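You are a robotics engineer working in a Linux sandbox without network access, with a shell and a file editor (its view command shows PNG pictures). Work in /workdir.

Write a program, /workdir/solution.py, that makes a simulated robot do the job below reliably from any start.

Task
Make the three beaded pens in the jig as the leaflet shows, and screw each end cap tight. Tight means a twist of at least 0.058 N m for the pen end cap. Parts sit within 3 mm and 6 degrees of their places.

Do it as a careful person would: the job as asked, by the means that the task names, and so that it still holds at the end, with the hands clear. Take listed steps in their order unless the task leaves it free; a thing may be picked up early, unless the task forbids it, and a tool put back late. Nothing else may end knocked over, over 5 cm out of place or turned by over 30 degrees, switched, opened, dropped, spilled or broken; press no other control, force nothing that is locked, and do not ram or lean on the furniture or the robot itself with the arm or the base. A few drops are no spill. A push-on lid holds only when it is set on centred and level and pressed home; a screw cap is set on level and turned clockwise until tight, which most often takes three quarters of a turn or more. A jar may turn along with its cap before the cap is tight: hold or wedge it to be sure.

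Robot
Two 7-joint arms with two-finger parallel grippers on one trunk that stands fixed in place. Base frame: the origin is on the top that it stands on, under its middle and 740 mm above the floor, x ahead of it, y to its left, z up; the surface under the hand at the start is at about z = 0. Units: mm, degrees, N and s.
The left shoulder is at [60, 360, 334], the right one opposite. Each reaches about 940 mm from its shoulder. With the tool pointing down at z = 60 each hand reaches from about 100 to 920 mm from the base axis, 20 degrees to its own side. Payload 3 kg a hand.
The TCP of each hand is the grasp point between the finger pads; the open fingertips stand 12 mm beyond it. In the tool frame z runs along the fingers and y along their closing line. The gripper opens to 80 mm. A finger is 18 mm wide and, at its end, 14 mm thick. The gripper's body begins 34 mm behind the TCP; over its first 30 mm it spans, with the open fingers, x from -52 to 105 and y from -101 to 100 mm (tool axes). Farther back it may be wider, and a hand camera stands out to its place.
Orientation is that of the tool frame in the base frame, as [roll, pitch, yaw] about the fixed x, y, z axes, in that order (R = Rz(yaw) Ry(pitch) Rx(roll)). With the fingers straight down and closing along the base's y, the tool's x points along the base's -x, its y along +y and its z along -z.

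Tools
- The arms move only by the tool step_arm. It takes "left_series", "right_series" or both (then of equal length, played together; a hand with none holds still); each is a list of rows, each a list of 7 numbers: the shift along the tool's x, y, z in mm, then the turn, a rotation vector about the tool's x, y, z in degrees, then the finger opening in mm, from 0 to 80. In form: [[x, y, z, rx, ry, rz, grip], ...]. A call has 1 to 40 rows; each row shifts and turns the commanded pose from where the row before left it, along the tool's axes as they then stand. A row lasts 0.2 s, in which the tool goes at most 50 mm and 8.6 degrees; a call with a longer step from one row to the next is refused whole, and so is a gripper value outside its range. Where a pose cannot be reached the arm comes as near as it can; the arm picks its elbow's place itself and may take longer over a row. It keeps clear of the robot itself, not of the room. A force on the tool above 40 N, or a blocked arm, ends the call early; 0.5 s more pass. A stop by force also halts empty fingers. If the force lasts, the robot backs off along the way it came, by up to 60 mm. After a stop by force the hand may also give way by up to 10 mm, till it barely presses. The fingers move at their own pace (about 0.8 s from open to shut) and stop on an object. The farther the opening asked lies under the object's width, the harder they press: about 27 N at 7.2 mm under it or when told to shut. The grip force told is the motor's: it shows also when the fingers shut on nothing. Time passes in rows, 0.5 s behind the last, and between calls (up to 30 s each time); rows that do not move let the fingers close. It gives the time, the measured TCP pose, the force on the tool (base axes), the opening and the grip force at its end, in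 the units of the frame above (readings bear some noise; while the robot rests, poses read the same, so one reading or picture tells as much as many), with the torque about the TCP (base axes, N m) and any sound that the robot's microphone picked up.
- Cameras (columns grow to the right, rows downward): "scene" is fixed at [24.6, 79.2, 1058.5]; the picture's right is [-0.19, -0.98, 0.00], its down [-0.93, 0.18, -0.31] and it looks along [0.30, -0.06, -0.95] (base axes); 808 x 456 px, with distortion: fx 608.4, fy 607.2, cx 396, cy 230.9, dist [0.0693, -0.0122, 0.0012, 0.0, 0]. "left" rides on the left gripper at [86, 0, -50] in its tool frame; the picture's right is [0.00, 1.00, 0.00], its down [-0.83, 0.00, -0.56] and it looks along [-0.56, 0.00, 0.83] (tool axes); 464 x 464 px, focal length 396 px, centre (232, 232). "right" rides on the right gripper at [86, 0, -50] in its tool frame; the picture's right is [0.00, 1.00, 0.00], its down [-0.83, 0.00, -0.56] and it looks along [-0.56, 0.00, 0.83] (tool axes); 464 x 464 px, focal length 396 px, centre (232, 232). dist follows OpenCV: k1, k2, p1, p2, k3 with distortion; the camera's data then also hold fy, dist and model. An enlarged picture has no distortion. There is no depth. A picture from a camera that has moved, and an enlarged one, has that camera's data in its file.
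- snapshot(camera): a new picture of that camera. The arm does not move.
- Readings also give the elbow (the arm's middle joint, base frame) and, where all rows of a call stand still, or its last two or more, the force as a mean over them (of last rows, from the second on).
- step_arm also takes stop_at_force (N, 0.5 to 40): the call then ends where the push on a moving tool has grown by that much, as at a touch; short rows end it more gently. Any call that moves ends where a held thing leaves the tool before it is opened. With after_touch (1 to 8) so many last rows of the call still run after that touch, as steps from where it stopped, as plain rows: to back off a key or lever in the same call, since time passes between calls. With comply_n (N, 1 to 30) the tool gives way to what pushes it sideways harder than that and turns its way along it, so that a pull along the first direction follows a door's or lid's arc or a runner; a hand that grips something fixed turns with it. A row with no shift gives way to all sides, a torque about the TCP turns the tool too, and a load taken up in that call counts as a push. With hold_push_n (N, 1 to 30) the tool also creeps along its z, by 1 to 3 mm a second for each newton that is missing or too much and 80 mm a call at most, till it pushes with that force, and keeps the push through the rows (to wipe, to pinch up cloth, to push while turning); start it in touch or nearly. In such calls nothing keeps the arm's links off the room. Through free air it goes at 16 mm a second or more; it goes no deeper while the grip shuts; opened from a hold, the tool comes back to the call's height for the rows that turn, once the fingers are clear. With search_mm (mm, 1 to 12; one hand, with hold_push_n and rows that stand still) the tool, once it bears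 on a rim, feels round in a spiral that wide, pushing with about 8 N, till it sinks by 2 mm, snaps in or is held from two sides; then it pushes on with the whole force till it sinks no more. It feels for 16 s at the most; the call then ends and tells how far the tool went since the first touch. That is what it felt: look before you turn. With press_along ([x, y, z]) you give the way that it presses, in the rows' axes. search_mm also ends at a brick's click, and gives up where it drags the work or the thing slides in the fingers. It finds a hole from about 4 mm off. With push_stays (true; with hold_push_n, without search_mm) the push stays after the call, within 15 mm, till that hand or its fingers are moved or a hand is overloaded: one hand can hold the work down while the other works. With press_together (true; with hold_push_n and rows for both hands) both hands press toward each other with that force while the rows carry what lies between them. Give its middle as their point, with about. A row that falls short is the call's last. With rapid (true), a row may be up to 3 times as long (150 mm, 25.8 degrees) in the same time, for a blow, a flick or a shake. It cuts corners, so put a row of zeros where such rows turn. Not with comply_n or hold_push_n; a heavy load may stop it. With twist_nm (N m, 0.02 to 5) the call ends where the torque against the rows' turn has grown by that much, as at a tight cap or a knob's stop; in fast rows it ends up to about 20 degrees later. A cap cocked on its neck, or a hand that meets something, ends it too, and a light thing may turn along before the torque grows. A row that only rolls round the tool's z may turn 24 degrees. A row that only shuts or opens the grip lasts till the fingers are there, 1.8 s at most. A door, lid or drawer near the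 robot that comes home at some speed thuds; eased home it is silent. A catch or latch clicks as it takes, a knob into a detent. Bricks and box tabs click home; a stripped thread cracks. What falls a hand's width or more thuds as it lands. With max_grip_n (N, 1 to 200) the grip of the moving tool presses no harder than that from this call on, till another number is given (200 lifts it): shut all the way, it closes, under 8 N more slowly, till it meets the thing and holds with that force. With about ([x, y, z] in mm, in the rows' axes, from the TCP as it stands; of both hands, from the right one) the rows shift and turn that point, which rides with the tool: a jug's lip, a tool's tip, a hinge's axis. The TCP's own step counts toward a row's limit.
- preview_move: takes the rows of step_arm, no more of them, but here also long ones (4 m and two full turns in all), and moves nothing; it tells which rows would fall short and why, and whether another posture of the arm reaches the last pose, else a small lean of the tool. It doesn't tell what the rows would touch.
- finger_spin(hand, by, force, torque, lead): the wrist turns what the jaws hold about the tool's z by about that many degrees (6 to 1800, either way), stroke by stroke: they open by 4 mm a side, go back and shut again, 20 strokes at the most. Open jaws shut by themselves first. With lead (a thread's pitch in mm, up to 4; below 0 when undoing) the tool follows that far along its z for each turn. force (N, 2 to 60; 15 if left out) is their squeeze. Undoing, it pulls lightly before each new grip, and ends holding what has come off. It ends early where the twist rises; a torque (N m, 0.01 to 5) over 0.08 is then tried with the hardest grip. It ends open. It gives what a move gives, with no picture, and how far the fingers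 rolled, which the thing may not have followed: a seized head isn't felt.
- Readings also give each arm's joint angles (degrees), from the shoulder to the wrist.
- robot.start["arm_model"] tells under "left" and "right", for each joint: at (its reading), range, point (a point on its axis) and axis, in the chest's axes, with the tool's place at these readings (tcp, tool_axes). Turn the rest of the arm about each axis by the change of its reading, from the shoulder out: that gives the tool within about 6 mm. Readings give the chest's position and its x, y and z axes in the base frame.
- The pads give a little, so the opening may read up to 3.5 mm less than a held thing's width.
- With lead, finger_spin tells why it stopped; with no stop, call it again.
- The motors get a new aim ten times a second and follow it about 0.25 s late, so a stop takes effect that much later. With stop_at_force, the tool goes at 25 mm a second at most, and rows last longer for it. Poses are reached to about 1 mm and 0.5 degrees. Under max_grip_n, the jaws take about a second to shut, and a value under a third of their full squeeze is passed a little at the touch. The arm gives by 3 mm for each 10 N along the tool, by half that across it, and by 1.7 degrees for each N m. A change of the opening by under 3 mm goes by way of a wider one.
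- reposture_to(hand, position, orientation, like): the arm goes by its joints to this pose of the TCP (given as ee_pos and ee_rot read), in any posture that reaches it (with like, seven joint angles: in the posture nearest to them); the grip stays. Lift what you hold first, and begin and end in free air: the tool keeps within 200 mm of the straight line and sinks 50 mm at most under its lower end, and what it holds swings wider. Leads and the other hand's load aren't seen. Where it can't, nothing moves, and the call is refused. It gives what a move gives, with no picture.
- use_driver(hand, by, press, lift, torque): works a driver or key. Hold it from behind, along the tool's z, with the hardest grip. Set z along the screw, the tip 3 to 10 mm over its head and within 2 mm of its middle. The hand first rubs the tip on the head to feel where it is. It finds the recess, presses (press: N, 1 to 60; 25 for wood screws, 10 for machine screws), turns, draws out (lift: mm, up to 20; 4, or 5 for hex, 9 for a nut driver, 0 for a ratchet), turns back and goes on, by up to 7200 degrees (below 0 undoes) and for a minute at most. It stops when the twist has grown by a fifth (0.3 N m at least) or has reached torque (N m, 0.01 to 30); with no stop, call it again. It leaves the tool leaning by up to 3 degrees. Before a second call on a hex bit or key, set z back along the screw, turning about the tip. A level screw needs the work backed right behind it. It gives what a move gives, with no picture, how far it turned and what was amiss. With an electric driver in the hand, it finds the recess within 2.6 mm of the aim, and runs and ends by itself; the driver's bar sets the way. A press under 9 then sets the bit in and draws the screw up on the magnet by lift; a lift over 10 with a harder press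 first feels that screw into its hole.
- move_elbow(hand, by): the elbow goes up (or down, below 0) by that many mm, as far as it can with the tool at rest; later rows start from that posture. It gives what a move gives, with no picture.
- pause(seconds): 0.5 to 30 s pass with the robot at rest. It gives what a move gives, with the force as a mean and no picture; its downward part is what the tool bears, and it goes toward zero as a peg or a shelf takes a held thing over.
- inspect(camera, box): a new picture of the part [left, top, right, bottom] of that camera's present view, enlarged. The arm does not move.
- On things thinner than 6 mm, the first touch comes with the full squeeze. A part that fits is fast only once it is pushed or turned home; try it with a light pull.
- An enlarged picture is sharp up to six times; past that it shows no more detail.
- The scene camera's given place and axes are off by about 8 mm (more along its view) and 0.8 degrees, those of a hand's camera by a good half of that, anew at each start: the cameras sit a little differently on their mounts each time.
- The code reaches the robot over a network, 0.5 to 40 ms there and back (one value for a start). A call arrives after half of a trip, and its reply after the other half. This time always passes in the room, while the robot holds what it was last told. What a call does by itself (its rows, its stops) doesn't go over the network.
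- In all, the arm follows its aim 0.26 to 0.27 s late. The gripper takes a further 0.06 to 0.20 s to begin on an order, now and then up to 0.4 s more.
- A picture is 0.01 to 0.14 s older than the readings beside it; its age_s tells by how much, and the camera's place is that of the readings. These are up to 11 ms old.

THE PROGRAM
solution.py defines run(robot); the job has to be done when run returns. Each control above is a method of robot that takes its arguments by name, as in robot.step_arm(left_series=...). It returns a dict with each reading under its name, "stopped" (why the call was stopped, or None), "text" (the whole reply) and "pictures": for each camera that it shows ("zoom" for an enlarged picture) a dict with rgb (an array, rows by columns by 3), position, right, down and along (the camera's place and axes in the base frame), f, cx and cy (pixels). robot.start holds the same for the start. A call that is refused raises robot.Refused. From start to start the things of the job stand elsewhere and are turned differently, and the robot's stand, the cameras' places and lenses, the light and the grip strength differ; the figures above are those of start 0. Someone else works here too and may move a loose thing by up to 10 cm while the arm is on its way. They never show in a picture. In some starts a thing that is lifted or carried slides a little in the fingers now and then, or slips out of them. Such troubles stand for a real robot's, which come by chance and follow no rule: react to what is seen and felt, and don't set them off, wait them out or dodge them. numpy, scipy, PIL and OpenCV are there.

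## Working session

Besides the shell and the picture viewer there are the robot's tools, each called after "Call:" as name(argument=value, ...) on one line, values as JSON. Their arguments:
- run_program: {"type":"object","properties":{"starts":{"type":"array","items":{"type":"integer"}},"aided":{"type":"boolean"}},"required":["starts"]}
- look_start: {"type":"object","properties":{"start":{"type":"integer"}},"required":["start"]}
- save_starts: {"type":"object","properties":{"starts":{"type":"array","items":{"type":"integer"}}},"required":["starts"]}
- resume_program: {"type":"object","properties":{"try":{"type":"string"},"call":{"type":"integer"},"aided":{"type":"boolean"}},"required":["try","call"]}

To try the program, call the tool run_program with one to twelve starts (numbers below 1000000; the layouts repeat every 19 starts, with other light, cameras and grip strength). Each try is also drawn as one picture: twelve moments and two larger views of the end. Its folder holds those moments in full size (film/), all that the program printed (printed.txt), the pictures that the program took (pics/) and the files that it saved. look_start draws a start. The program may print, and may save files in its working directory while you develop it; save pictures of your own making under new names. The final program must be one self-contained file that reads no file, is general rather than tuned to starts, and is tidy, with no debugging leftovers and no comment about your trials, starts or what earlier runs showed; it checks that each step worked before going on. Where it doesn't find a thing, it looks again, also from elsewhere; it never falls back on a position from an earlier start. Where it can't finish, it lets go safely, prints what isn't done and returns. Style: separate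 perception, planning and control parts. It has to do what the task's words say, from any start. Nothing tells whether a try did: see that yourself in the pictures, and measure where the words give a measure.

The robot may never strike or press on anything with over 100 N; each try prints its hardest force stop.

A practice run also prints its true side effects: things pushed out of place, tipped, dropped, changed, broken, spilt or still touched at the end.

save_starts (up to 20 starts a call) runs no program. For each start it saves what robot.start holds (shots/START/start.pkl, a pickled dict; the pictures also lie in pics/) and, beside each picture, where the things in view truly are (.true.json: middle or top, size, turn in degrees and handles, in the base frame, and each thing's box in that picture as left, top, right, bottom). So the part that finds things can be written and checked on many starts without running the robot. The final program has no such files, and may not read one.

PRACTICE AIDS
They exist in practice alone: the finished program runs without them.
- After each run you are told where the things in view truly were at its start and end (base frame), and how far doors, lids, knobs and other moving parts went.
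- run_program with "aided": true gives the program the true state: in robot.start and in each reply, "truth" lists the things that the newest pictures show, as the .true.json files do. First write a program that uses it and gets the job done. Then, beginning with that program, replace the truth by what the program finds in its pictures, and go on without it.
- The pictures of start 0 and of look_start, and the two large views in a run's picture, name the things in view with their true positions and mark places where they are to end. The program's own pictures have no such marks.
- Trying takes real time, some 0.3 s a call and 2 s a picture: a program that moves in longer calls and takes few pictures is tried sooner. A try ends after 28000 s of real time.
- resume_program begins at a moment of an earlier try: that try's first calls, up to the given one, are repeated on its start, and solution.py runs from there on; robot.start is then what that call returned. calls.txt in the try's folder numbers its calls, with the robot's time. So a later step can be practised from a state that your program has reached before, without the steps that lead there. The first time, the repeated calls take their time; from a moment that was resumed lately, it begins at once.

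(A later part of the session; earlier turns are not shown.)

```bash
cd /workdir && cat src/d_arm.py src/e_cell.py
```

```text
# ======================================================================================
# Control
# ======================================================================================

class Arm:
    """One arm: keeps its commanded pose, turns paths into rows and takes its pictures."""
    ROW_MM, ROW_DEG, ROLL_DEG, CALL_ROWS = 42.0, 8.0, 16.0, 40

    def __init__(self, robot, name, readings):
        self.robot, self.name, self.readings, self.side = robot, name, readings, 1.0 if name == "left" else -1.0
        self.kinematics = Kinematics(readings["arm_model"][name], np.array(readings["chest position"]), np.transpose(readings["chest axes"]))
        self.camera, self.focal, self.drifts = Camera(), readings["pictures"][name]["f"], []
        self.opening, self.gripped_width = min(80.0, self.read("grip_width")), 0.0
        self.load = self.gripped = None     # the part in the fingers, as it lies now and as it was gripped (tool frame)
        self.note_drift(readings["pictures"][name])
        self.resync()

    def read(self, what):
        return self.readings[f"{self.name}_{what}"]

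    def call(self, control, **arguments):
        reply = getattr(self.robot, control)(**arguments)
        self.readings.update({key: value for key, value in reply.items() if key.startswith(("left_", "right_"))})
        return reply

    @property
    def offset(self):
        """From the arm's readings to the common frame."""
        return np.median(self.drifts[-25:], 0) + self.camera.arm_offset

    @property
    def p(self):
        return self.read("ee_pos") + self.offset

    @property
    def R(self):
        return Rotation.from_euler("xyz", self.read("ee_rot"), degrees=True).as_matrix()

    @property
    def pose(self):
        R, about = self.R, self.kinematics.azimuth(self.p) - self.kinematics.sense * self.read("joint angles")[6]
        return Pose(self.p, about + wrap(bearing(R[:, 1]) - 90 - about), float(np.degrees(np.arctan2(R[2, 0], -R[2, 2]))))

    @property
    def aim(self):
        return self.commanded.shifted(self.offset)

    @property
    def width(self):
        return self.read("grip_width")

    def resync(self):
        self.commanded, self.commanded_R = self.pose.shifted(-self.offset), self.R

    def rows(self, poses, opening):
        p, R, rows = self.aim.p, self.commanded_R, []
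        for pose in poses:
            rows.append([*map(float, R.T @ (pose.p - p)), *map(float, rotvec_of(R.T @ pose.R)), float(opening)])
            p, R = pose.p, pose.R
        return rows

    def steps_along(self, path, row_mm):
        """Poses one row apart along the path, easing in at its start and out at its end."""
        def rows_between(a, b):
            rolling = np.linalg.norm(b.p - a.p) < 1e-6 and a.tilt == b.tilt == 0
            return max(np.linalg.norm(b.p - a.p) / row_mm, np.hypot(b.yaw - a.yaw, b.tilt - a.tilt) / (self.ROLL_DEG if rolling else self.ROW_DEG), 1e-6)

        marks = np.cumsum([0.0] + [rows_between(a, b) for a, b in zip(path, path[1:])])
        done, speed, poses = 0.0, 0.25, []
        while done < marks[-1] - 1e-4:
            left = marks[-1] - done
            speed = min(1.0, 2 * speed, left if left * row_mm < 4 else 0.6 * left)
            done += speed
            i = min(int(np.searchsorted(marks, done)), len(path) - 1) - 1
            poses.append(path[i].toward(path[i + 1], (done - marks[i]) / (marks[i + 1] - marks[i])))
        return poses

    def play(self, poses, opening=None, **options):
        """Goes through the poses, a row each. Returns whether the last was reached."""
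        self.opening = self.opening if opening is None else opening
        for first in range(0, len(poses), self.CALL_ROWS):
            part = poses[first:first + self.CALL_ROWS]
            reply = self.call("step_arm", **{f"{self.name}_series": self.rows(part, self.opening)}, **options)
            stopped = reply["stopped"] or any("out of reach" in key for key in reply)
            if stopped:
                self.resync()
            else:
                self.commanded, self.commanded_R = part[-1].shifted(-self.offset), part[-1].R
            if self.load and self.width < max(self.gripped_width - 3.5, 0.8):
                self.load = None
                raise Dropped("it slipped out of the fingers")
            if stopped:
                return False
        return True

    def move(self, *legs, opening=None, row_mm=ROW_MM):
        """Goes along each leg (a list of poses) in turn and comes to rest."""
        poses = [self.aim]
        for leg in legs:
            poses += self.steps_along([poses[-1], *leg], row_mm)
        if not self.play(poses[1:] + [legs[-1][-1]], opening):
            raise Setback("the arm was stopped on its way")

    def can_follow(self, poses):
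        poses = poses[:-1:1 + len(poses) // self.CALL_ROWS] + poses[-1:]
        reply = self.robot.preview_move(**{f"{self.name}_series": self.rows(poses, self.opening)})
        return "fall short" not in reply["text"]

    def rise(self, dz, row_mm=20.0):
        self.move([self.aim.raised(dz)], row_mm=row_mm)

    def settle(self, pose, within=0.3):
        """Brings the tool's reading, not only its aim, to a pose."""
        for _ in range(5):
            miss = pose.p - self.p
            if np.linalg.norm(miss * [1, 1, 0.5]) < within:
                break
            self.play([self.aim.shifted(0.8 * miss)] * 2)

    def feel(self, shift, force, row_mm):
        """Moves gently. Returns whether it got there untouched."""
        count = int(np.ceil(np.linalg.norm(shift) / row_mm))
        return self.play([self.aim.shifted(shift * (i + 1) / count) for i in range(count)], stop_at_force=force)

    def grip(self, force):
        self.play([self.aim] * 3, 0.0, max_grip_n=force)
        self.gripped_width = self.width

    def release(self, opening):
        self.load = None
        self.play([self.aim] * 2, opening)

    def roll_about(self, point, angle):
        """Turns about the upright through a point of the tool frame; below 0 is clockwise."""
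        aim, count = self.aim, int(np.ceil(abs(angle) / 7))
        self.play([Pose.putting(point, aim.p + aim.R @ point, aim.yaw + angle * (i + 1) / count, aim.tilt) for i in range(count)])

    def spin(self, angle, force, torque, lead):
        """Screws down what lies between the fingers. Returns whether the twist rose."""
        reply = self.call("finger_spin", hand=self.name, by=angle, force=force, torque=torque, lead=lead)
        self.resync()
        self.opening = self.width
        return "twist" in (reply["stopped"] or "")

    def straighten(self, pose):
        """Takes a pose in free air with the elbow up."""
        if abs(self.read("joint angles")[2]) > 20 or np.linalg.norm(self.p - pose.p) > 20:
            self.call("reposture_to", hand=self.name, position=pose.p.tolist(), orientation=[180.0, 0.0, wrap(pose.yaw + 180.0)],
                      like=self.kinematics.upright(pose))
            self.resync()

    def twist(self, samples):
        """The mean torque against a clockwise turn."""
        return float(np.mean([self.call("pause", seconds=0.5)[f"{self.name}_moment"][2] for _ in range(samples)]))

    def note_drift(self, picture):
        self.drifts.append(np.subtract(picture["position"], self.read("ee_pos") + self.R @ CAMERA_AT))

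    def picture(self, box=None):
        if box is None:
            picture = self.call("snapshot", camera=self.name)["pictures"][self.name]
        else:
            picture = self.call("inspect", camera=self.name, box=[int(side) for side in box])["pictures"]["zoom"]
        self.note_drift(picture)
        return picture

    def view(self):
        return View(self.picture(), self.camera, self.width)

    def views_from_above(self):
        """The whole picture, and the same twice as fine."""
        whole = self.picture()
        half = len(whole["rgb"]) // 2
        quarters = [self.picture([x, y, x + half, y + half]) for y, x in product((0, half), repeat=2)]
        return View(whole, self.camera, self.width), View(stitch(whole, quarters), self.camera, self.width)

    def faces(self, place):
        """Whether a place lies well within the camera's picture."""
        local = (place - self.p - self.R @ CAMERA_AT) @ self.R @ CAMERA_AXES
        return np.abs(local[:2]).max() < 0.5 * local[2]

    def close_view(self, *places, reach):
        """An enlarged view of some places and what lies within reach of them."""
        size, axes = len(self.readings["pictures"][self.name]["rgb"]), self.R @ CAMERA_AXES
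        local = (np.array(places) - self.p - self.R @ CAMERA_AT - axes @ self.camera.error[:3]) @ axes @ turn(self.camera.error[3:])
        pixels, margins = size / 2 + self.focal * local[:, :2] / local[:, 2:], self.focal * reach / local[:, 2:]
        low, high = (pixels - margins).min(0), (pixels + margins).max(0)
        half = int(np.clip((high - low).max() / 2, size / 12, size / 2))
        middle = np.clip(np.round((low + high) / 2), half, size - half)
        return View(self.picture([*(middle - half), *(middle + half)]), self.camera, self.width)


class Cell:
    """Both arms and what is known of the scene: takes the arms about and has them look."""
    SURVEY = (((260, 500, 0), 55, 34, 400), ((450, 420, 0), -10, 34, 400), ((230, 250, 0), -20, 34, 400),     # place, yaw, tilt
              ((430, 170, 0), 30, 34, 400), ((480, 60, 40), -70, 0, 400), ((250, 30, 0), -70, 34, 400),       # and distance,
              ((480, 0, 40), 0, -15, 380), ((480, 40, 40), 45, 5, 400))                                       # for the left arm
    CLOSE_UPS = ((330, 0, -110), (150, 25, -30), (50, 0, 55), (150, -20, 115), (50, 0, -70), (260, 0, 70))    # depth, tilt, yaw

    def __init__(self, robot):
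        readings = dict(robot.start)
        self.arms = [Arm(robot, name, readings) for name in ("left", "right")]
        feet = [Column(arm.kinematics.shoulder, 400.0, 72.0, (0, 23)) for arm in self.arms]
        self.scene = Scene(feet + [Column(np.array([4.0, 0.0]), 400.0, 50.0)])
        self.blanks, self.lost_at = [], None        # where a close look showed nothing, and where a part went missing

    def go(self, arm, goal, opening):
        """Takes an arm to a pose by a free way. Returns whether there was one."""
        for legs in routes(self.scene, arm.kinematics, arm.aim, goal, max(opening, arm.width), arm.load):
            if arm.can_follow(sum(legs, [])):
                arm.move(*legs, opening=opening)
                return True
        return False

    def park(self, arm):
        rest = Pose(np.array([250.0, 600.0 * arm.side, 450.0]), 50.0 * arm.side)
        if np.linalg.norm(arm.p - rest.p) > 20:
            if not self.go(arm, rest, arm.opening):
                arm.move([arm.aim.at_height(max(arm.p[2], 330.0))])
            arm.straighten(rest)

    def travel(self, arm, goal, opening=None):
        self.park(next(other for other in self.arms if other is not arm))
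        return self.go(arm, goal, arm.opening if opening is None else opening)

    def visit(self, arm, options):
        """Goes to the first of the options that it can get to."""
        return any(self.travel(arm, option.pose) for option in islice(options, 5))

    def arms_for(self, place):
        return sorted(self.arms, key=lambda arm: abs(arm.kinematics.radius(place) - 490))

    def look(self, arm, place, depths, count, extent=(0.0,), reach=26.0, views=(), but=None):
        """Close views of a place from several sides. They take in the given heights above it."""
        views = list(views)
        for _ in range(count):
            options = viewpoints(self.scene, arm.kinematics, place, depths, arm.aim.yaw, arm.width, arm.load, [view.eye for view in views], but)
            if self.visit(arm, options):
                views.append(arm.close_view(*(place + np.outer(extent, UP)), reach=reach))
        return views

    def look_down(self, arm, places):
        return [arm.views_from_above()[1] for place in places
                if self.visit(arm, overviews(self.scene, arm.kinematics, place, 400.0, arm.aim.yaw, arm.width, arm.load))]

    def sweep_table(self, shift):
        """Views of the whole table: all of them, and those from straight above once more, finer."""
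        views, fine = [], []
        for arm in self.arms:
            arm.move([arm.aim.at_height(max(arm.p[2], 400.0))])
        for arm in self.arms:
            self.park(arm)
        for arm in self.arms:
            for place, yaw, tilt, distance in self.SURVEY:
                pose = Pose.looking_at(np.add(place, shift) * [1, arm.side, 1], yaw * arm.side, tilt, distance)
                if self.travel(arm, pose):
                    whole, *finer = arm.views_from_above() if tilt == CAMERA_DOWN_TILT else [arm.view()]
                    views.append(whole)
                    fine += finer
        return views, fine

    def survey(self):
        """Calibrates the cameras and finds the furniture and the parts."""
        scene, views, fine = self.scene, [], []
        for shift in ((0, 0, 0), (30, -40, 0), (-25, 35, 0)):
            views, fine = (old + new for old, new in zip((views, fine), self.sweep_table(shift)))
            spots = calibrate([arm.camera for arm in self.arms], views)
            for view in fine:
                view.place()
            scene.peg_board, scene.barrel_board, scene.jig = find_flat((PEG_BOARD, BARREL_BOARD, JIG), [view for view in views if view.axes[2, 2] < -0.95])
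            scene.leaflet = find_leaflet(spots, [view for view in views if abs(view.eye[1]) < 300])
            if scene.leaflet and min(fit.support for fit in (scene.peg_board, scene.barrel_board, scene.jig)) > 0.35:
                scene.pens = read_labels(scene.jig, fine)
                scene.parts = find_barrels(scene, fine)
                scene.parts += find_small_parts(scene, fine, lambda place: True, 28)
                return
        raise Setback("the jig, the boards and the leaflet were not all found")

    def calibrate_near(self, arm):
        """Refines an arm's camera on the jig's sockets, seen from all round."""
        scene, sightings = self.scene, []
        sockets = [scene.socket(pen) for pen in scene.pens]
        for depth, tilt, yaw in self.CLOSE_UPS:
            yaw = arm.kinematics.middle_yaw(sockets[1]) + arm.kinematics.sense * yaw
            if self.visit(arm, viewpoints(scene, arm.kinematics, sockets[1], (depth, depth + 60), yaw, arm.width, None, [], lean=tilt)):
                for place in filter(arm.faces, sockets):
                    view = arm.close_view(place - 10 * UP, reach=32.0)
                    fit = measure_socket([view], place, scene.jig.R)
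                    sightings += [(view, place, view.project(fit.p))] if fit.support > 0.35 else []
        if len(sightings) < 8 or calibrate_near(arm.camera, sightings, sockets[1]) > 0.6:
            raise Setback("the jig is not where it was seen")

    def refind_jig(self, arm):
        """Looks for a jig that has been moved; the pens in it have gone along."""
        scene, old = self.scene, self.scene.jig
        views = self.look_down(arm, old.p + np.array([[0, 60, 0], [0, -60, 0]]))
        if views:
            new, = find_flat([JIG], views)
            if new.support > 0.3:
                scene.jig = new
                for pen in scene.pens:
                    pen.barrel = pen.barrel and pen.barrel.seen_from(old.p, old.R).carried(new.p, new.R)

    def rescan(self, views, most):
        """Adds what these views show beside what is known."""
        scene = self.scene
        known = [part.p for part in scene.parts] + self.blanks

        def wanted(place):
            return all(np.linalg.norm((place - other)[:2]) > 9 for other in known)

        scene.parts += [part for part in find_barrels(scene, views) if wanted(part.p)]
        scene.parts += [part for part in find_small_parts(scene, views, wanted, most) if wanted(part.p)]

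    def searches(self):
        """Looks further each time that it is asked: where a part was lost, then all over the table."""
        if self.lost_at is not None:
            arm = self.arms_for(self.lost_at)[0]
            self.rescan(self.look_down(arm, self.lost_at * [1, 1, 0] + np.array([[0, 50, 0], [0, -50, 0]])), 8)
            yield
        for shift in ((0, 0, 0), (35, -45, 0), (-35, 45, 0)):
            fine = self.sweep_table(shift)[1]
            self.scene.parts = [part for part in self.scene.parts if part.kind is BARREL]
            self.rescan(fine, 40)
            yield
            self.blanks = []

    def examine(self, arm, part):
        """Looks closely at a part and notes what is really there."""
        scene = self.scene
        if part.kind is BARREL:
            views = self.look(arm, part.tip, (45, 90), 2, (0, -75), 14.0)
            foot = min(scene.holders(), key=lambda foot: np.linalg.norm(foot - part.p))
            seen = views and measure_barrel(views, foot, bearing(part.R[:, 0]), HOLDER_TOP - BOARD_TOP)
            seen = seen if seen and seen.support > 0.25 else None
        else:
            views = self.look(arm, part.p, (110, 180, 260), 2, but=part)
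            seen = views and measure_part(part, views)
            if not seen or seen.lean > 0 or seen.support < 0.55:
                views = self.look(arm, part.p, (110, 180, 260), 1, views=views, but=part)
                seen = views and measure_part(seen or part, views)
        scene.parts = [other for other in scene.parts if other is not part
                       and not (seen and np.linalg.norm((other.p - seen.p)[:2]) < 9)] + ([seen] if seen else [])
        if not seen:
            self.blanks.append(part.p)
            self.lost_at = part.p if part.sure else self.lost_at
        return seen

    def find(self, kind, colour):
        """A loose part of that kind and colour, looked at closely, and the arm that is at it."""
        searches = self.searches()
        for _ in range(16):
            candidates = self.scene.candidates(kind, colour)
            if not candidates and next(searches, True):
                break
            for part in candidates[:1]:
                arm = self.handiest(part)
                seen = self.examine(arm, part)
                if seen in self.scene.candidates(kind, colour):
                    return arm, seen
        return None, None

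    def handiest(self, part):
        def effort(arm):
            best = next(grasps(self.scene, arm.kinematics, part), None)
            return (best.cost if best else 50.0) + abs(arm.kinematics.radius(part.p) - 490) / 150

        return min(self.arms, key=effort)

    def measure_pen(self, arm, pen):
        """Looks at where a pen's rod stands."""
        for _ in range(2):
            foot = self.scene.socket(pen) * [1, 1, 0] + PLATE_TOP * UP
            views = self.look(arm, foot + 2 * BARREL_HALF * UP, (45, 90), 2, (0, -90), 12.0)
            yaw = bearing((pen.barrel.R @ [1, 0, 0]) if pen.barrel else self.scene.jig.R[:, 1])
            barrel = views and measure_barrel(views, foot, yaw, SOCKET_TOP - PLATE_TOP, pen.beaded)
            if barrel and barrel.support > 0.25:
                pen.barrel = barrel
                return views
            self.refind_jig(arm)
        raise Setback(f"the {pen.colour} barrel is not seen in its socket")

    def measure_mouth(self, arm, pen):
        """Looks at where a pen's socket is."""
        for _ in range(2):
            socket = self.scene.socket(pen)
            views = self.look(arm, socket, (190, 260), 2, (-10,), 32.0)
            fit = views and measure_socket(views, socket, self.scene.jig.R)
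            if fit and fit.support > 0.35:
                return fit.p
            self.refind_jig(arm)
        raise Setback(f"the {pen.colour} socket is not seen")
```

```bash
cd /workdir && cat src/f_job.py src/b4_scene.py
```

```text
# ======================================================================================
# The job
# ======================================================================================

LEAFLET_STEPS = (       # what each step adds to the pink, the teal and the black pen
    ((BARREL, "pink"), (BARREL, "teal"), (BARREL, "black")),
    ((ROUND, "green"), (ROUND, "orange"), (ROUND, "red")),
    ((DAISY, "white"), (WOODEN, "brown"), (LANTERN, "gold")),
    ((ROUND, "pink"), (ROUND, "blue"), (ROUND, "purple")),
    ((CAP, "chrome"), (CAP, "chrome"), (CAP, "chrome")))
GRIP_N, TOUCH_N = 22.0, 3.0
PROOF_NM = 0.072        # the twist that each cap is brought to: what is asked, and a margin for the reading's noise


class Assembly:
    """Takes the parts to their pens, one by one, and checks each step."""

    def __init__(self, cell):
        self.cell, self.scene = cell, cell.scene

    def fit(self, pen, kind, colour):
        """Puts a pen's next part on. Returns whether that worked."""
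        for _ in range(8):
            try:
                arm, part = self.cell.find(kind, colour)
                if not part:
                    return False
                if not self.pick(arm, part, pen).direct:
                    self.set_down(arm)
                    continue
                self.mount(arm, pen)
                return True
            except Setback as setback:
                print(f"{colour} {kind.name}: {setback}")
                self.recover()
        return False

    def recover(self):
        """Leaves both hands empty and clear."""
        for arm in self.cell.arms:
            try:
                if arm.load:
                    arm.rise(max(0.0, 200.0 - arm.p[2]))
                    self.set_down(arm)
            except Setback:
                pass
            if arm.opening == 0:
                self.cell.lost_at = arm.p
                arm.release(max(arm.width, arm.gripped_width) + FINGER_PLAY)
            arm.play([arm.aim.raised(min(dz, max(0.0, 200.0 - arm.p[2]))) for dz in range(10, 200, 20)])

    def good_grasps(self, arm, part, pen):
        """The grasps that lead on to the pen, and those that bring the part to a better place."""
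        leads_on = {}
        for option in islice(grasps(self.scene, arm.kinematics, part), 150):
            key = tuple(np.round(np.abs(option.load.axis) * 8)) + (round(abs(option.load.R[1, 0])),)
            if option.direct and key not in leads_on:
                leads_on[key] = any(placings(self.scene, arm.kinematics, option.load, option.opening, pen, option.pose.yaw))
            if not option.direct or leads_on[key]:
                yield option

    def pick(self, arm, part, pen):
        clear = 45.0 if part.kind is BARREL else 25.0
        grasp = next((option for option in islice(self.good_grasps(arm, part, pen), 5)
                      if self.cell.travel(arm, option.pose.raised(clear), option.opening)), None)
        if not grasp:
            raise Setback("no way to grip it was found")
        arm.settle(grasp.pose.raised(clear))
        now = measure_again(part, arm.close_view(*part.ends, reach=16.0))
        if now.support < 0.25:
            raise Setback("it is no longer where it was seen")
        pose = grasp.pose.shifted((now.tip - part.tip if part.kind is BARREL else now.p - part.p) * [1, 1, 0])
        arm.settle(pose.raised(clear))
        if not arm.feel(-clear * UP, 5.0, 4.0) and arm.p[2] > pose.p[2] + 2.5:
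            raise Setback("the fingers met something")
        arm.grip(GRIP_N)
        self.scene.parts.remove(part)
        if not -3.5 < arm.width - grasp.width < 2.5 or arm.width < 1.0:
            raise Setback("the fingers did not get it")
        load = grasp.load.carried(pose.p, pose.R).seen_from(arm.p, arm.R)
        arm.load = arm.gripped = replace(load, p=load.p * [1, 0, 1])
        arm.rise(clear + 5, 8.0)
        self.check_load(arm)
        return grasp

    @staticmethod
    def check_load(arm):
        """Looks at how the part lies in the fingers. Returns how far its ends have moved."""
        before = arm.load
        arm.load = measure_load(arm.gripped, arm.close_view(*before.carried(arm.p, arm.R).ends, reach=16.0))
        return np.linalg.norm(arm.load.ends - before.ends, axis=1).max()

    def set_down(self, arm):
        opening = arm.width + FINGER_PLAY
        spot = next((option for option in islice(set_downs(self.scene, arm.kinematics, arm.load, opening, arm.p), 5)
                     if self.cell.travel(arm, option.pose.raised(20))), None)
        if not spot:
            raise Setback("no place to set it down was found")
        arm.feel(-20.5 * UP, TOUCH_N, 2.0)
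        self.scene.parts.append(replace(arm.load.carried(arm.p, arm.R), support=0.6))
        arm.release(opening)
        arm.rise(40)

    def mount(self, arm, pen):
        """Puts the held part on its rod, or a barrel in its socket, and lets go."""
        kind, opening = arm.load.kind, arm.width + FINGER_PLAY
        for _ in range(3):
            if kind is BARREL:
                mouth, way = self.cell.measure_mouth(arm, pen), UP
            else:
                self.cell.measure_pen(arm, pen)
                mouth, way = pen.barrel.tip, pen.barrel.axis
            self.check_load(arm)
            goal = self.hover(arm, pen, mouth, opening)
            if self.enter(arm, goal, mouth, way):
                break
        else:
            raise Setback("it would not go on")
        if kind is CAP:
            arm.roll_about(arm.load.p, max(-100.0, arm.kinematics.middle_yaw(arm.p) - 140 - arm.aim.yaw))
        placed = arm.load.carried(arm.p, arm.R)
        arm.release(opening)
        arm.rise(max(PLATE_TOP + 2 * BARREL_HALF + 45 - arm.p[2], 20.0), 12.0)
        self.check_seat(arm, pen, placed)

    def hover(self, arm, pen, mouth, opening):
        """Brings the held part a little above the mouth. Returns the pose at which to let go."""
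        for _ in range(3):
            goal = next((option.pose for option in islice(placings(self.scene, arm.kinematics, arm.load, opening, pen, arm.aim.yaw), 5)
                         if self.cell.travel(arm, entering(arm.load, option.pose, mouth).raised(12))), None)
            if not goal:
                raise Setback("as it is held, it cannot be put on")
            if self.check_load(arm) < 1.5:
                break
        return goal

    def enter(self, arm, goal, mouth, way):
        """Feels the part in, trying round about if it meets the rim. Returns whether it went home."""
        kind, start = arm.load.kind, entering(arm.load, goal, mouth)
        travel = (start.p[2] - goal.p[2]) / way[2]
        for aside in [np.zeros(3), *circle(2.2 if kind is BARREL else 1.2, 0.0, 6)[:-1]]:
            arm.move([start.shifted(aside).raised(3)], row_mm=4.0)
            arm.settle(start.shifted(aside).raised(3), 0.2)
            if arm.feel(-min(10.0, travel + 6) * way, TOUCH_N, 1.0):
                arm.feel(-(max(travel - 7, 0) + (3 if kind in (BARREL, CAP) else 0)) * way, TOUCH_N + 1, 3.0)
            if arm.p[2] < goal.p[2] + (2.2 if kind is CAP else 4.0):
                return True
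            arm.move([arm.aim.at_height(start.p[2] + 3)], row_mm=4.0)
        return False

    def check_seat(self, arm, pen, placed):
        kind = placed.kind
        if kind is BARREL:
            self.cell.measure_pen(arm, pen)
        else:
            seat = pen.barrel.p + seat_height(kind, pen) * pen.barrel.axis
            views = []
            for _ in range(2):
                views = self.cell.look(arm, seat, (75, 110, 150), 1, (3,), 26.0, views)
                fit = views and measure_seat(kind, pen, views, placed.R)
                if fit and fit.support > 0.4 and abs(fit.p[2] - seat[2]) < 3:
                    break
            else:
                self.cell.lost_at = seat
                raise Setback("it is not seen on its pen")
        pen.stack.append(kind)

    def hold_cap(self, arm, pen, yaw):
        """Brings the open fingers round a pen's cap, on its axis."""
        self.cell.measure_pen(arm, pen)
        place = pen.barrel.p + (BARREL_HALF + 4.5) * pen.barrel.axis
        pose = Pose(place, arm.kinematics.middle_yaw(place) + yaw)
        if not self.cell.travel(arm, pose.raised(30), 22.0):
            raise Setback("the cap cannot be reached")
        arm.settle(pose.raised(30))
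        arm.feel(-30 * UP, 5.0, 4.0)
        arm.settle(pose)

    def tighten(self, pen):
        """Screws a pen's cap down and proves the twist. Returns whether it is tight."""
        arm = min(self.cell.arms, key=lambda arm: np.linalg.norm(arm.p - pen.barrel.p))
        self.hold_cap(arm, pen, 120.0)
        for _ in range(4):
            if arm.spin(1440, 20.0, 0.08, 0.7):
                break
        arm.rise(40)
        self.hold_cap(arm, pen, 20.0)
        zero = arm.twist(30)
        arm.grip(200.0)
        turned, recent, twist = 0.0, [], 0.0
        while twist < PROOF_NM and turned < 60:
            arm.roll_about(np.zeros(3), -1.0)
            turned += 1.0
            recent.append(arm.twist(2) - zero)
            if np.mean(recent[-4:]) > PROOF_NM - 0.012:
                twist = arm.twist(24) - zero
        arm.roll_about(np.zeros(3), 17.0)
        arm.release(22.0)
        arm.rise(40)
        return twist >= PROOF_NM


def run(robot):
    cell = Cell(robot)
    assembly, undone = Assembly(cell), []
    try:
        cell.survey()
        for arm in cell.arms[::-1]:
            cell.calibrate_near(arm)
        pens = sorted(cell.scene.pens, key=lambda pen: BARREL.colours.index(pen.colour))
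        for count, step in enumerate(LEAFLET_STEPS):
            for pen, (kind, colour) in zip(pens, step):
                if len(pen.stack) < count or not assembly.fit(pen, kind, colour):
                    undone.append(f"the {colour} {kind.name} is not on the {pen.colour} pen")
                elif kind is CAP and not assembly.tighten(pen):
                    undone.append(f"the {pen.colour} pen's cap is not proved tight")
    except Setback as setback:
        undone.append(f"the pens are not finished, as {setback}")
        assembly.recover()
    for arm in cell.arms:
        cell.park(arm)
    print("Not done: " + "; ".join(undone) if undone else "The three pens are made and their caps are tight.")


# ======================================================================================
# Perception: what is known of the scene
# ======================================================================================

@dataclass(frozen=True, eq=False)
class Kind:
    """A kind of part. Its own z runs along its hole, or along a barrel toward the rod's tip."""
    name: str
    shape: Shape
    turns: tuple                # the ways it may lie: roughly, and finely
    radius: float
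    length: float
    colours: tuple
    period: float = 0.0         # it looks the same when turned by this much; 0 if round
    flats: tuple = ()           # the bearings, in its own frame, across which it can be gripped; () for any
    reversible: bool = True


ROUND = Kind("round bead", round_bead_shape(), (directions(45, 90), directions(15, 90)), 8.25, 15.0,
             ("red", "orange", "yellow", "green", "blue", "purple", "pink", "black"))
WOODEN = Kind("wooden bead", wooden_bead_shape(), (directions(30, 90), directions(18, 90)), 9.0, 22.0, ("brown",))
LANTERN = Kind("lantern bead", lantern_shape(), tuple(spun(directions(step, 90), (0, 15, 30)) for step in (45, 18)), 10.5, 22.0,
               ("gold",), 45.0, (22.5, 67.5, 112.5, 157.5))
DAISY = Kind("daisy bead", daisy_shape(), (daisy_turns(15, (0, 22.5)), daisy_turns(10, np.arange(0, 180, 22.5))), 11.3, 22.0,
             ("white",), 180.0, (90.0, 0.0))
CAP = Kind("end cap", cap_shape(), (directions(36, 180), directions(18, 180)), 6.35, 15.0, ("chrome",), reversible=False)
BARREL = Kind("barrel", barrel_shape(), (), 6.65, 2 * BARREL_HALF, ("pink", "teal", "black"), 60.0, reversible=False)

COLOURS = {  # hue, its spread, then the ranges of saturation and value
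    "red": (-4, 7, 0.5, 1.0, 0.3, 1.0), "orange": (38, 6, 0.4, 1.0, 0.5, 1.0), "yellow": (53, 6, 0.3, 1.0, 0.5, 1.0),
    "green": (146, 12, 0.3, 1.0, 0.25, 1.0), "teal": (174, 12, 0.15, 1.0, 0.2, 1.0), "blue": (206, 12, 0.3, 1.0, 0.3, 1.0),
    "purple": (283, 14, 0.3, 1.0, 0.25, 1.0), "pink": (332, 12, 0.12, 0.62, 0.5, 1.0), "black": (0, 999, 0.0, 1.0, 0.0, 0.24),
    "brown": (20, 12, 0.1, 0.8, 0.12, 0.75), "gold": (39, 10, 0.35, 0.95, 0.35, 1.0), "white": (0, 999, 0.0, 0.25, 0.55, 1.0),
    "chrome": (0, 999, 0.0, 0.35, 0.25, 1.0)}


def colour_at(views, place, radius):
    """Hue, saturation and value of what the views show round a place."""
    spots = shift_grid(radius, radius / 4, [0.0])[:, :2]
    spots = spots[np.hypot(*spots.T) <= radius]
    rgb = np.median([sample(view.rgb, view.project(place + spots @ view.axes.T[:2])) for view in views], axis=(0, 1))
    return cv2.cvtColor(np.float32([[rgb / 255]]), cv2.COLOR_RGB2HSV)[0, 0]


def colour_misfit(hsv, name):
    """About 1 at the edge of what passes for the named colour."""
    hue, spread, *ranges = COLOURS[name]
    beyond = [max(low - x, x - high, 0.0) / 0.06 for x, low, high in zip(hsv[1:], ranges[::2], ranges[1::2])]
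    return float(np.linalg.norm([wrap(hsv[0] - hue) / spread, *beyond]))


@dataclass(frozen=True)
class Column:
    """An obstacle that stands on the table: a rectangle grown by a radius, up to a top
    that may rise along its own x."""
    at: np.ndarray
    top: float
    radius: float = 0.0
    half: tuple = (0.0, 0.0)
    yaw: float = 0.0
    slope: float = 0.0

    def distance(self, points):
        (c, s, _), dx, dy = heading(self.yaw), points[..., 0] - self.at[0], points[..., 1] - self.at[1]
        x = c * dx + s * dy
        u, v = np.abs(x) - self.half[0], np.abs(c * dy - s * dx) - self.half[1]
        beside = np.hypot(np.maximum(u, 0), np.maximum(v, 0)) + np.minimum(np.maximum(u, v), 0) - self.radius
        above = (points[..., 2] - self.top - self.slope * np.clip(x, -self.half[0], self.half[0])) / np.hypot(1, self.slope)
        return np.hypot(np.maximum(beside, 0), np.maximum(above, 0)) + np.minimum(np.maximum(beside, above), 0)


UNSEEN = [Column(np.array([300.0, 0.0]), 170.0, 0.0, (300.0, 800.0)),       # what to keep above before anything is known
          Column(np.array([750.0, 0.0]), 275.0, 0.0, (250.0, 800.0))]


def distance_to(columns, points, horizon=60.0):
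    """How far each point is from the nearest column, up to the horizon."""
    flat = points.reshape(-1, 3)
    low, high = flat.min(0), flat.max(0)
    nearest = np.full(points.shape[:-1], horizon, np.float32)
    for column in columns:
        gap = np.linalg.norm(np.clip(column.at[:2], low[:2], high[:2]) - column.at[:2]) - np.hypot(*column.half) - column.radius
        if max(gap, low[2] - column.top - column.slope * column.half[0]) < horizon:
            nearest = np.minimum(nearest, column.distance(points))
    return nearest


def in_sight(columns, eye, place, girth=4.0, skip=14.0):
    steps = np.arange(skip, max(np.linalg.norm(eye - place) - 20, skip + 1), 4.0)
    return distance_to(columns, place + steps[:, None] * unit(eye - place), 2 * girth + 1).min() > girth


@dataclass(eq=False)
class Part:
    kind: Kind
    p: np.ndarray
    R: np.ndarray
    hsv: np.ndarray
    support: float = 0.0

    @property
    def axis(self):
        return self.R[:, 2]

    @property
    def tip(self):
        return self.p + self.kind.length / 2 * self.axis

    @property
    def ends(self):
        return np.array([2 * self.p - self.tip, self.tip])

    @property
    def sure(self):
        return self.kind is BARREL or self.support > 0.48

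    @property
    def lean(self):
        """How far it is from standing upright."""
        angle = angle_between(self.axis, UP)
        return min(angle, 180 - angle) if self.kind.reversible else angle

    def carried(self, p, R):
        """The part as it lies when its frame of reference is at that pose."""
        return replace(self, p=p + R @ self.p, R=R @ self.R)

    def seen_from(self, p, R):
        return replace(self, p=(self.p - p) @ R, R=R.T @ self.R)

    def columns(self):
        points = self.p + self.kind.shape.points @ self.R.T
        if self.kind is BARREL and self.axis[2] > 0.9:
            return [Column(self.p, self.p[2] + COLLAR_TOP, 8.0), Column(self.tip, self.tip[2], 2.0)]
        centre, size, yaw = cv2.minAreaRect(points[:, :2].astype(np.float32))
        radius = 0.5 * min(size) * (1.0 if self.kind is ROUND or self.axis[2] > 0.95 else 0.4)
        return [Column(np.array(centre), points[:, 2].max(), radius, (size[0] / 2 - radius, size[1] / 2 - radius), yaw)]


@dataclass(eq=False)
class Pen:
    """One of the jig's three places and what has been put there, from the barrel up."""
    colour: str
    index: int
    stack: list = field(default_factory=list)
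    barrel: Part = None

    @property
    def beaded(self):
        return sum(kind.length for kind in self.stack if kind not in (BARREL, CAP))


@dataclass(eq=False)
class Scene:
    fixed: list                 # the robot's own feet
    peg_board: Fit = None
    barrel_board: Fit = None
    jig: Fit = None
    leaflet: Fit = None
    pens: list = field(default_factory=list)
    parts: list = field(default_factory=list)

    def socket(self, pen):
        return self.jig.p + self.jig.R @ SOCKETS_AT[pen.index]

    def holders(self):
        return self.barrel_board.p + HOLDERS_AT @ self.barrel_board.R.T

    def slabs(self):
        sizes = ((self.peg_board, BOARD_TOP, (100, 120)), (self.barrel_board, BOARD_TOP, (100, 100)), (self.jig, PLATE_TOP, (95, 42.5)))
        return [Column(fit.p, top, 0.0, half, bearing(fit.R[:, 0])) for fit, top, half in sizes if fit]

    def level(self, place):
        """The height of what one would stand a thing on there."""
        return max([slab.top for slab in self.slabs() if slab.distance(place * [1, 1, 0]) < 0], default=0.0)

    def pegs(self):
        pegs = self.peg_board.p + PEGS_AT @ self.peg_board.R.T
        pins = self.barrel_board.p + (HOLDERS_AT * [-1, 1, 1]) @ self.barrel_board.R.T
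        return ([Column(at, 13.0, 4.8) for at in pegs] + [Column(at, 27.0, 1.8) for at in pegs]
                + [Column(at, 14.0, 1.5) for at in pins])

    def tall_furniture(self):
        run, yaw = LEAFLET_TOP / LEAFLET_SLOPE, bearing(self.leaflet.R[:, 0])
        return [*self.fixed, *(Column(at, HOLDER_TOP, 12.0) for at in self.holders()),
                *(Column(self.socket(pen), SOCKET_TOP, 12.0) for pen in self.pens),
                Column(self.leaflet.p + run / 2 * heading(yaw), LEAFLET_TOP / 2, 0.0, (run / 2, LEAFLET_HALF + 5), yaw, LEAFLET_SLOPE),
                Column(self.leaflet.p + (run + 20) * heading(yaw), LEAFLET_TOP, 0.0, (22, LEAFLET_HALF + 5), yaw)]

    def pen_columns(self, pen):
        if not pen.barrel:
            return []
        top = pen.barrel.p[2] + COLLAR_TOP + pen.beaded
        capped = [Column(pen.barrel.tip, pen.barrel.tip[2] + 11, 7.0)]
        return pen.barrel.columns() + [Column(pen.barrel.p, top, 12.0)] * (pen.beaded > 0) + capped * (CAP in pen.stack)

    def obstacles(self, but=None):
        """Everything that stands on the table and its slabs, but for the given part."""
        if not self.pens:
            return [*self.fixed, *UNSEEN]
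        return [*self.pegs(), *self.tall_furniture(),
                *(column for part in self.parts if part is not but and part.sure for column in part.columns()),
                *(column for pen in self.pens for column in self.pen_columns(pen))]

    def screens(self, but=None):
        """The obstacles that are tall enough to hide a part."""
        return [column for column in self.obstacles(but) if column.top > 35]

    def candidates(self, kind, colour):
        """The loose parts that pass for what is asked, the likeliest first."""
        parts = [part for part in self.parts if part.kind is kind]
        misfits = np.array([[colour_misfit(part.hsv, name) for name in kind.colours] for part in parts]).reshape(len(parts), len(kind.colours))
        if len(kind.colours) > 1:
            rows, columns = optimize.linear_sum_assignment(np.minimum(misfits, 3.0) ** 2 - [[part.support] for part in parts] if parts else misfits)
            return [parts[i] for i, j in zip(rows, columns) if kind.colours[j] == colour and misfits[i, j] < 2.5]
        return sorted(parts, key=lambda part: -part.support)
```

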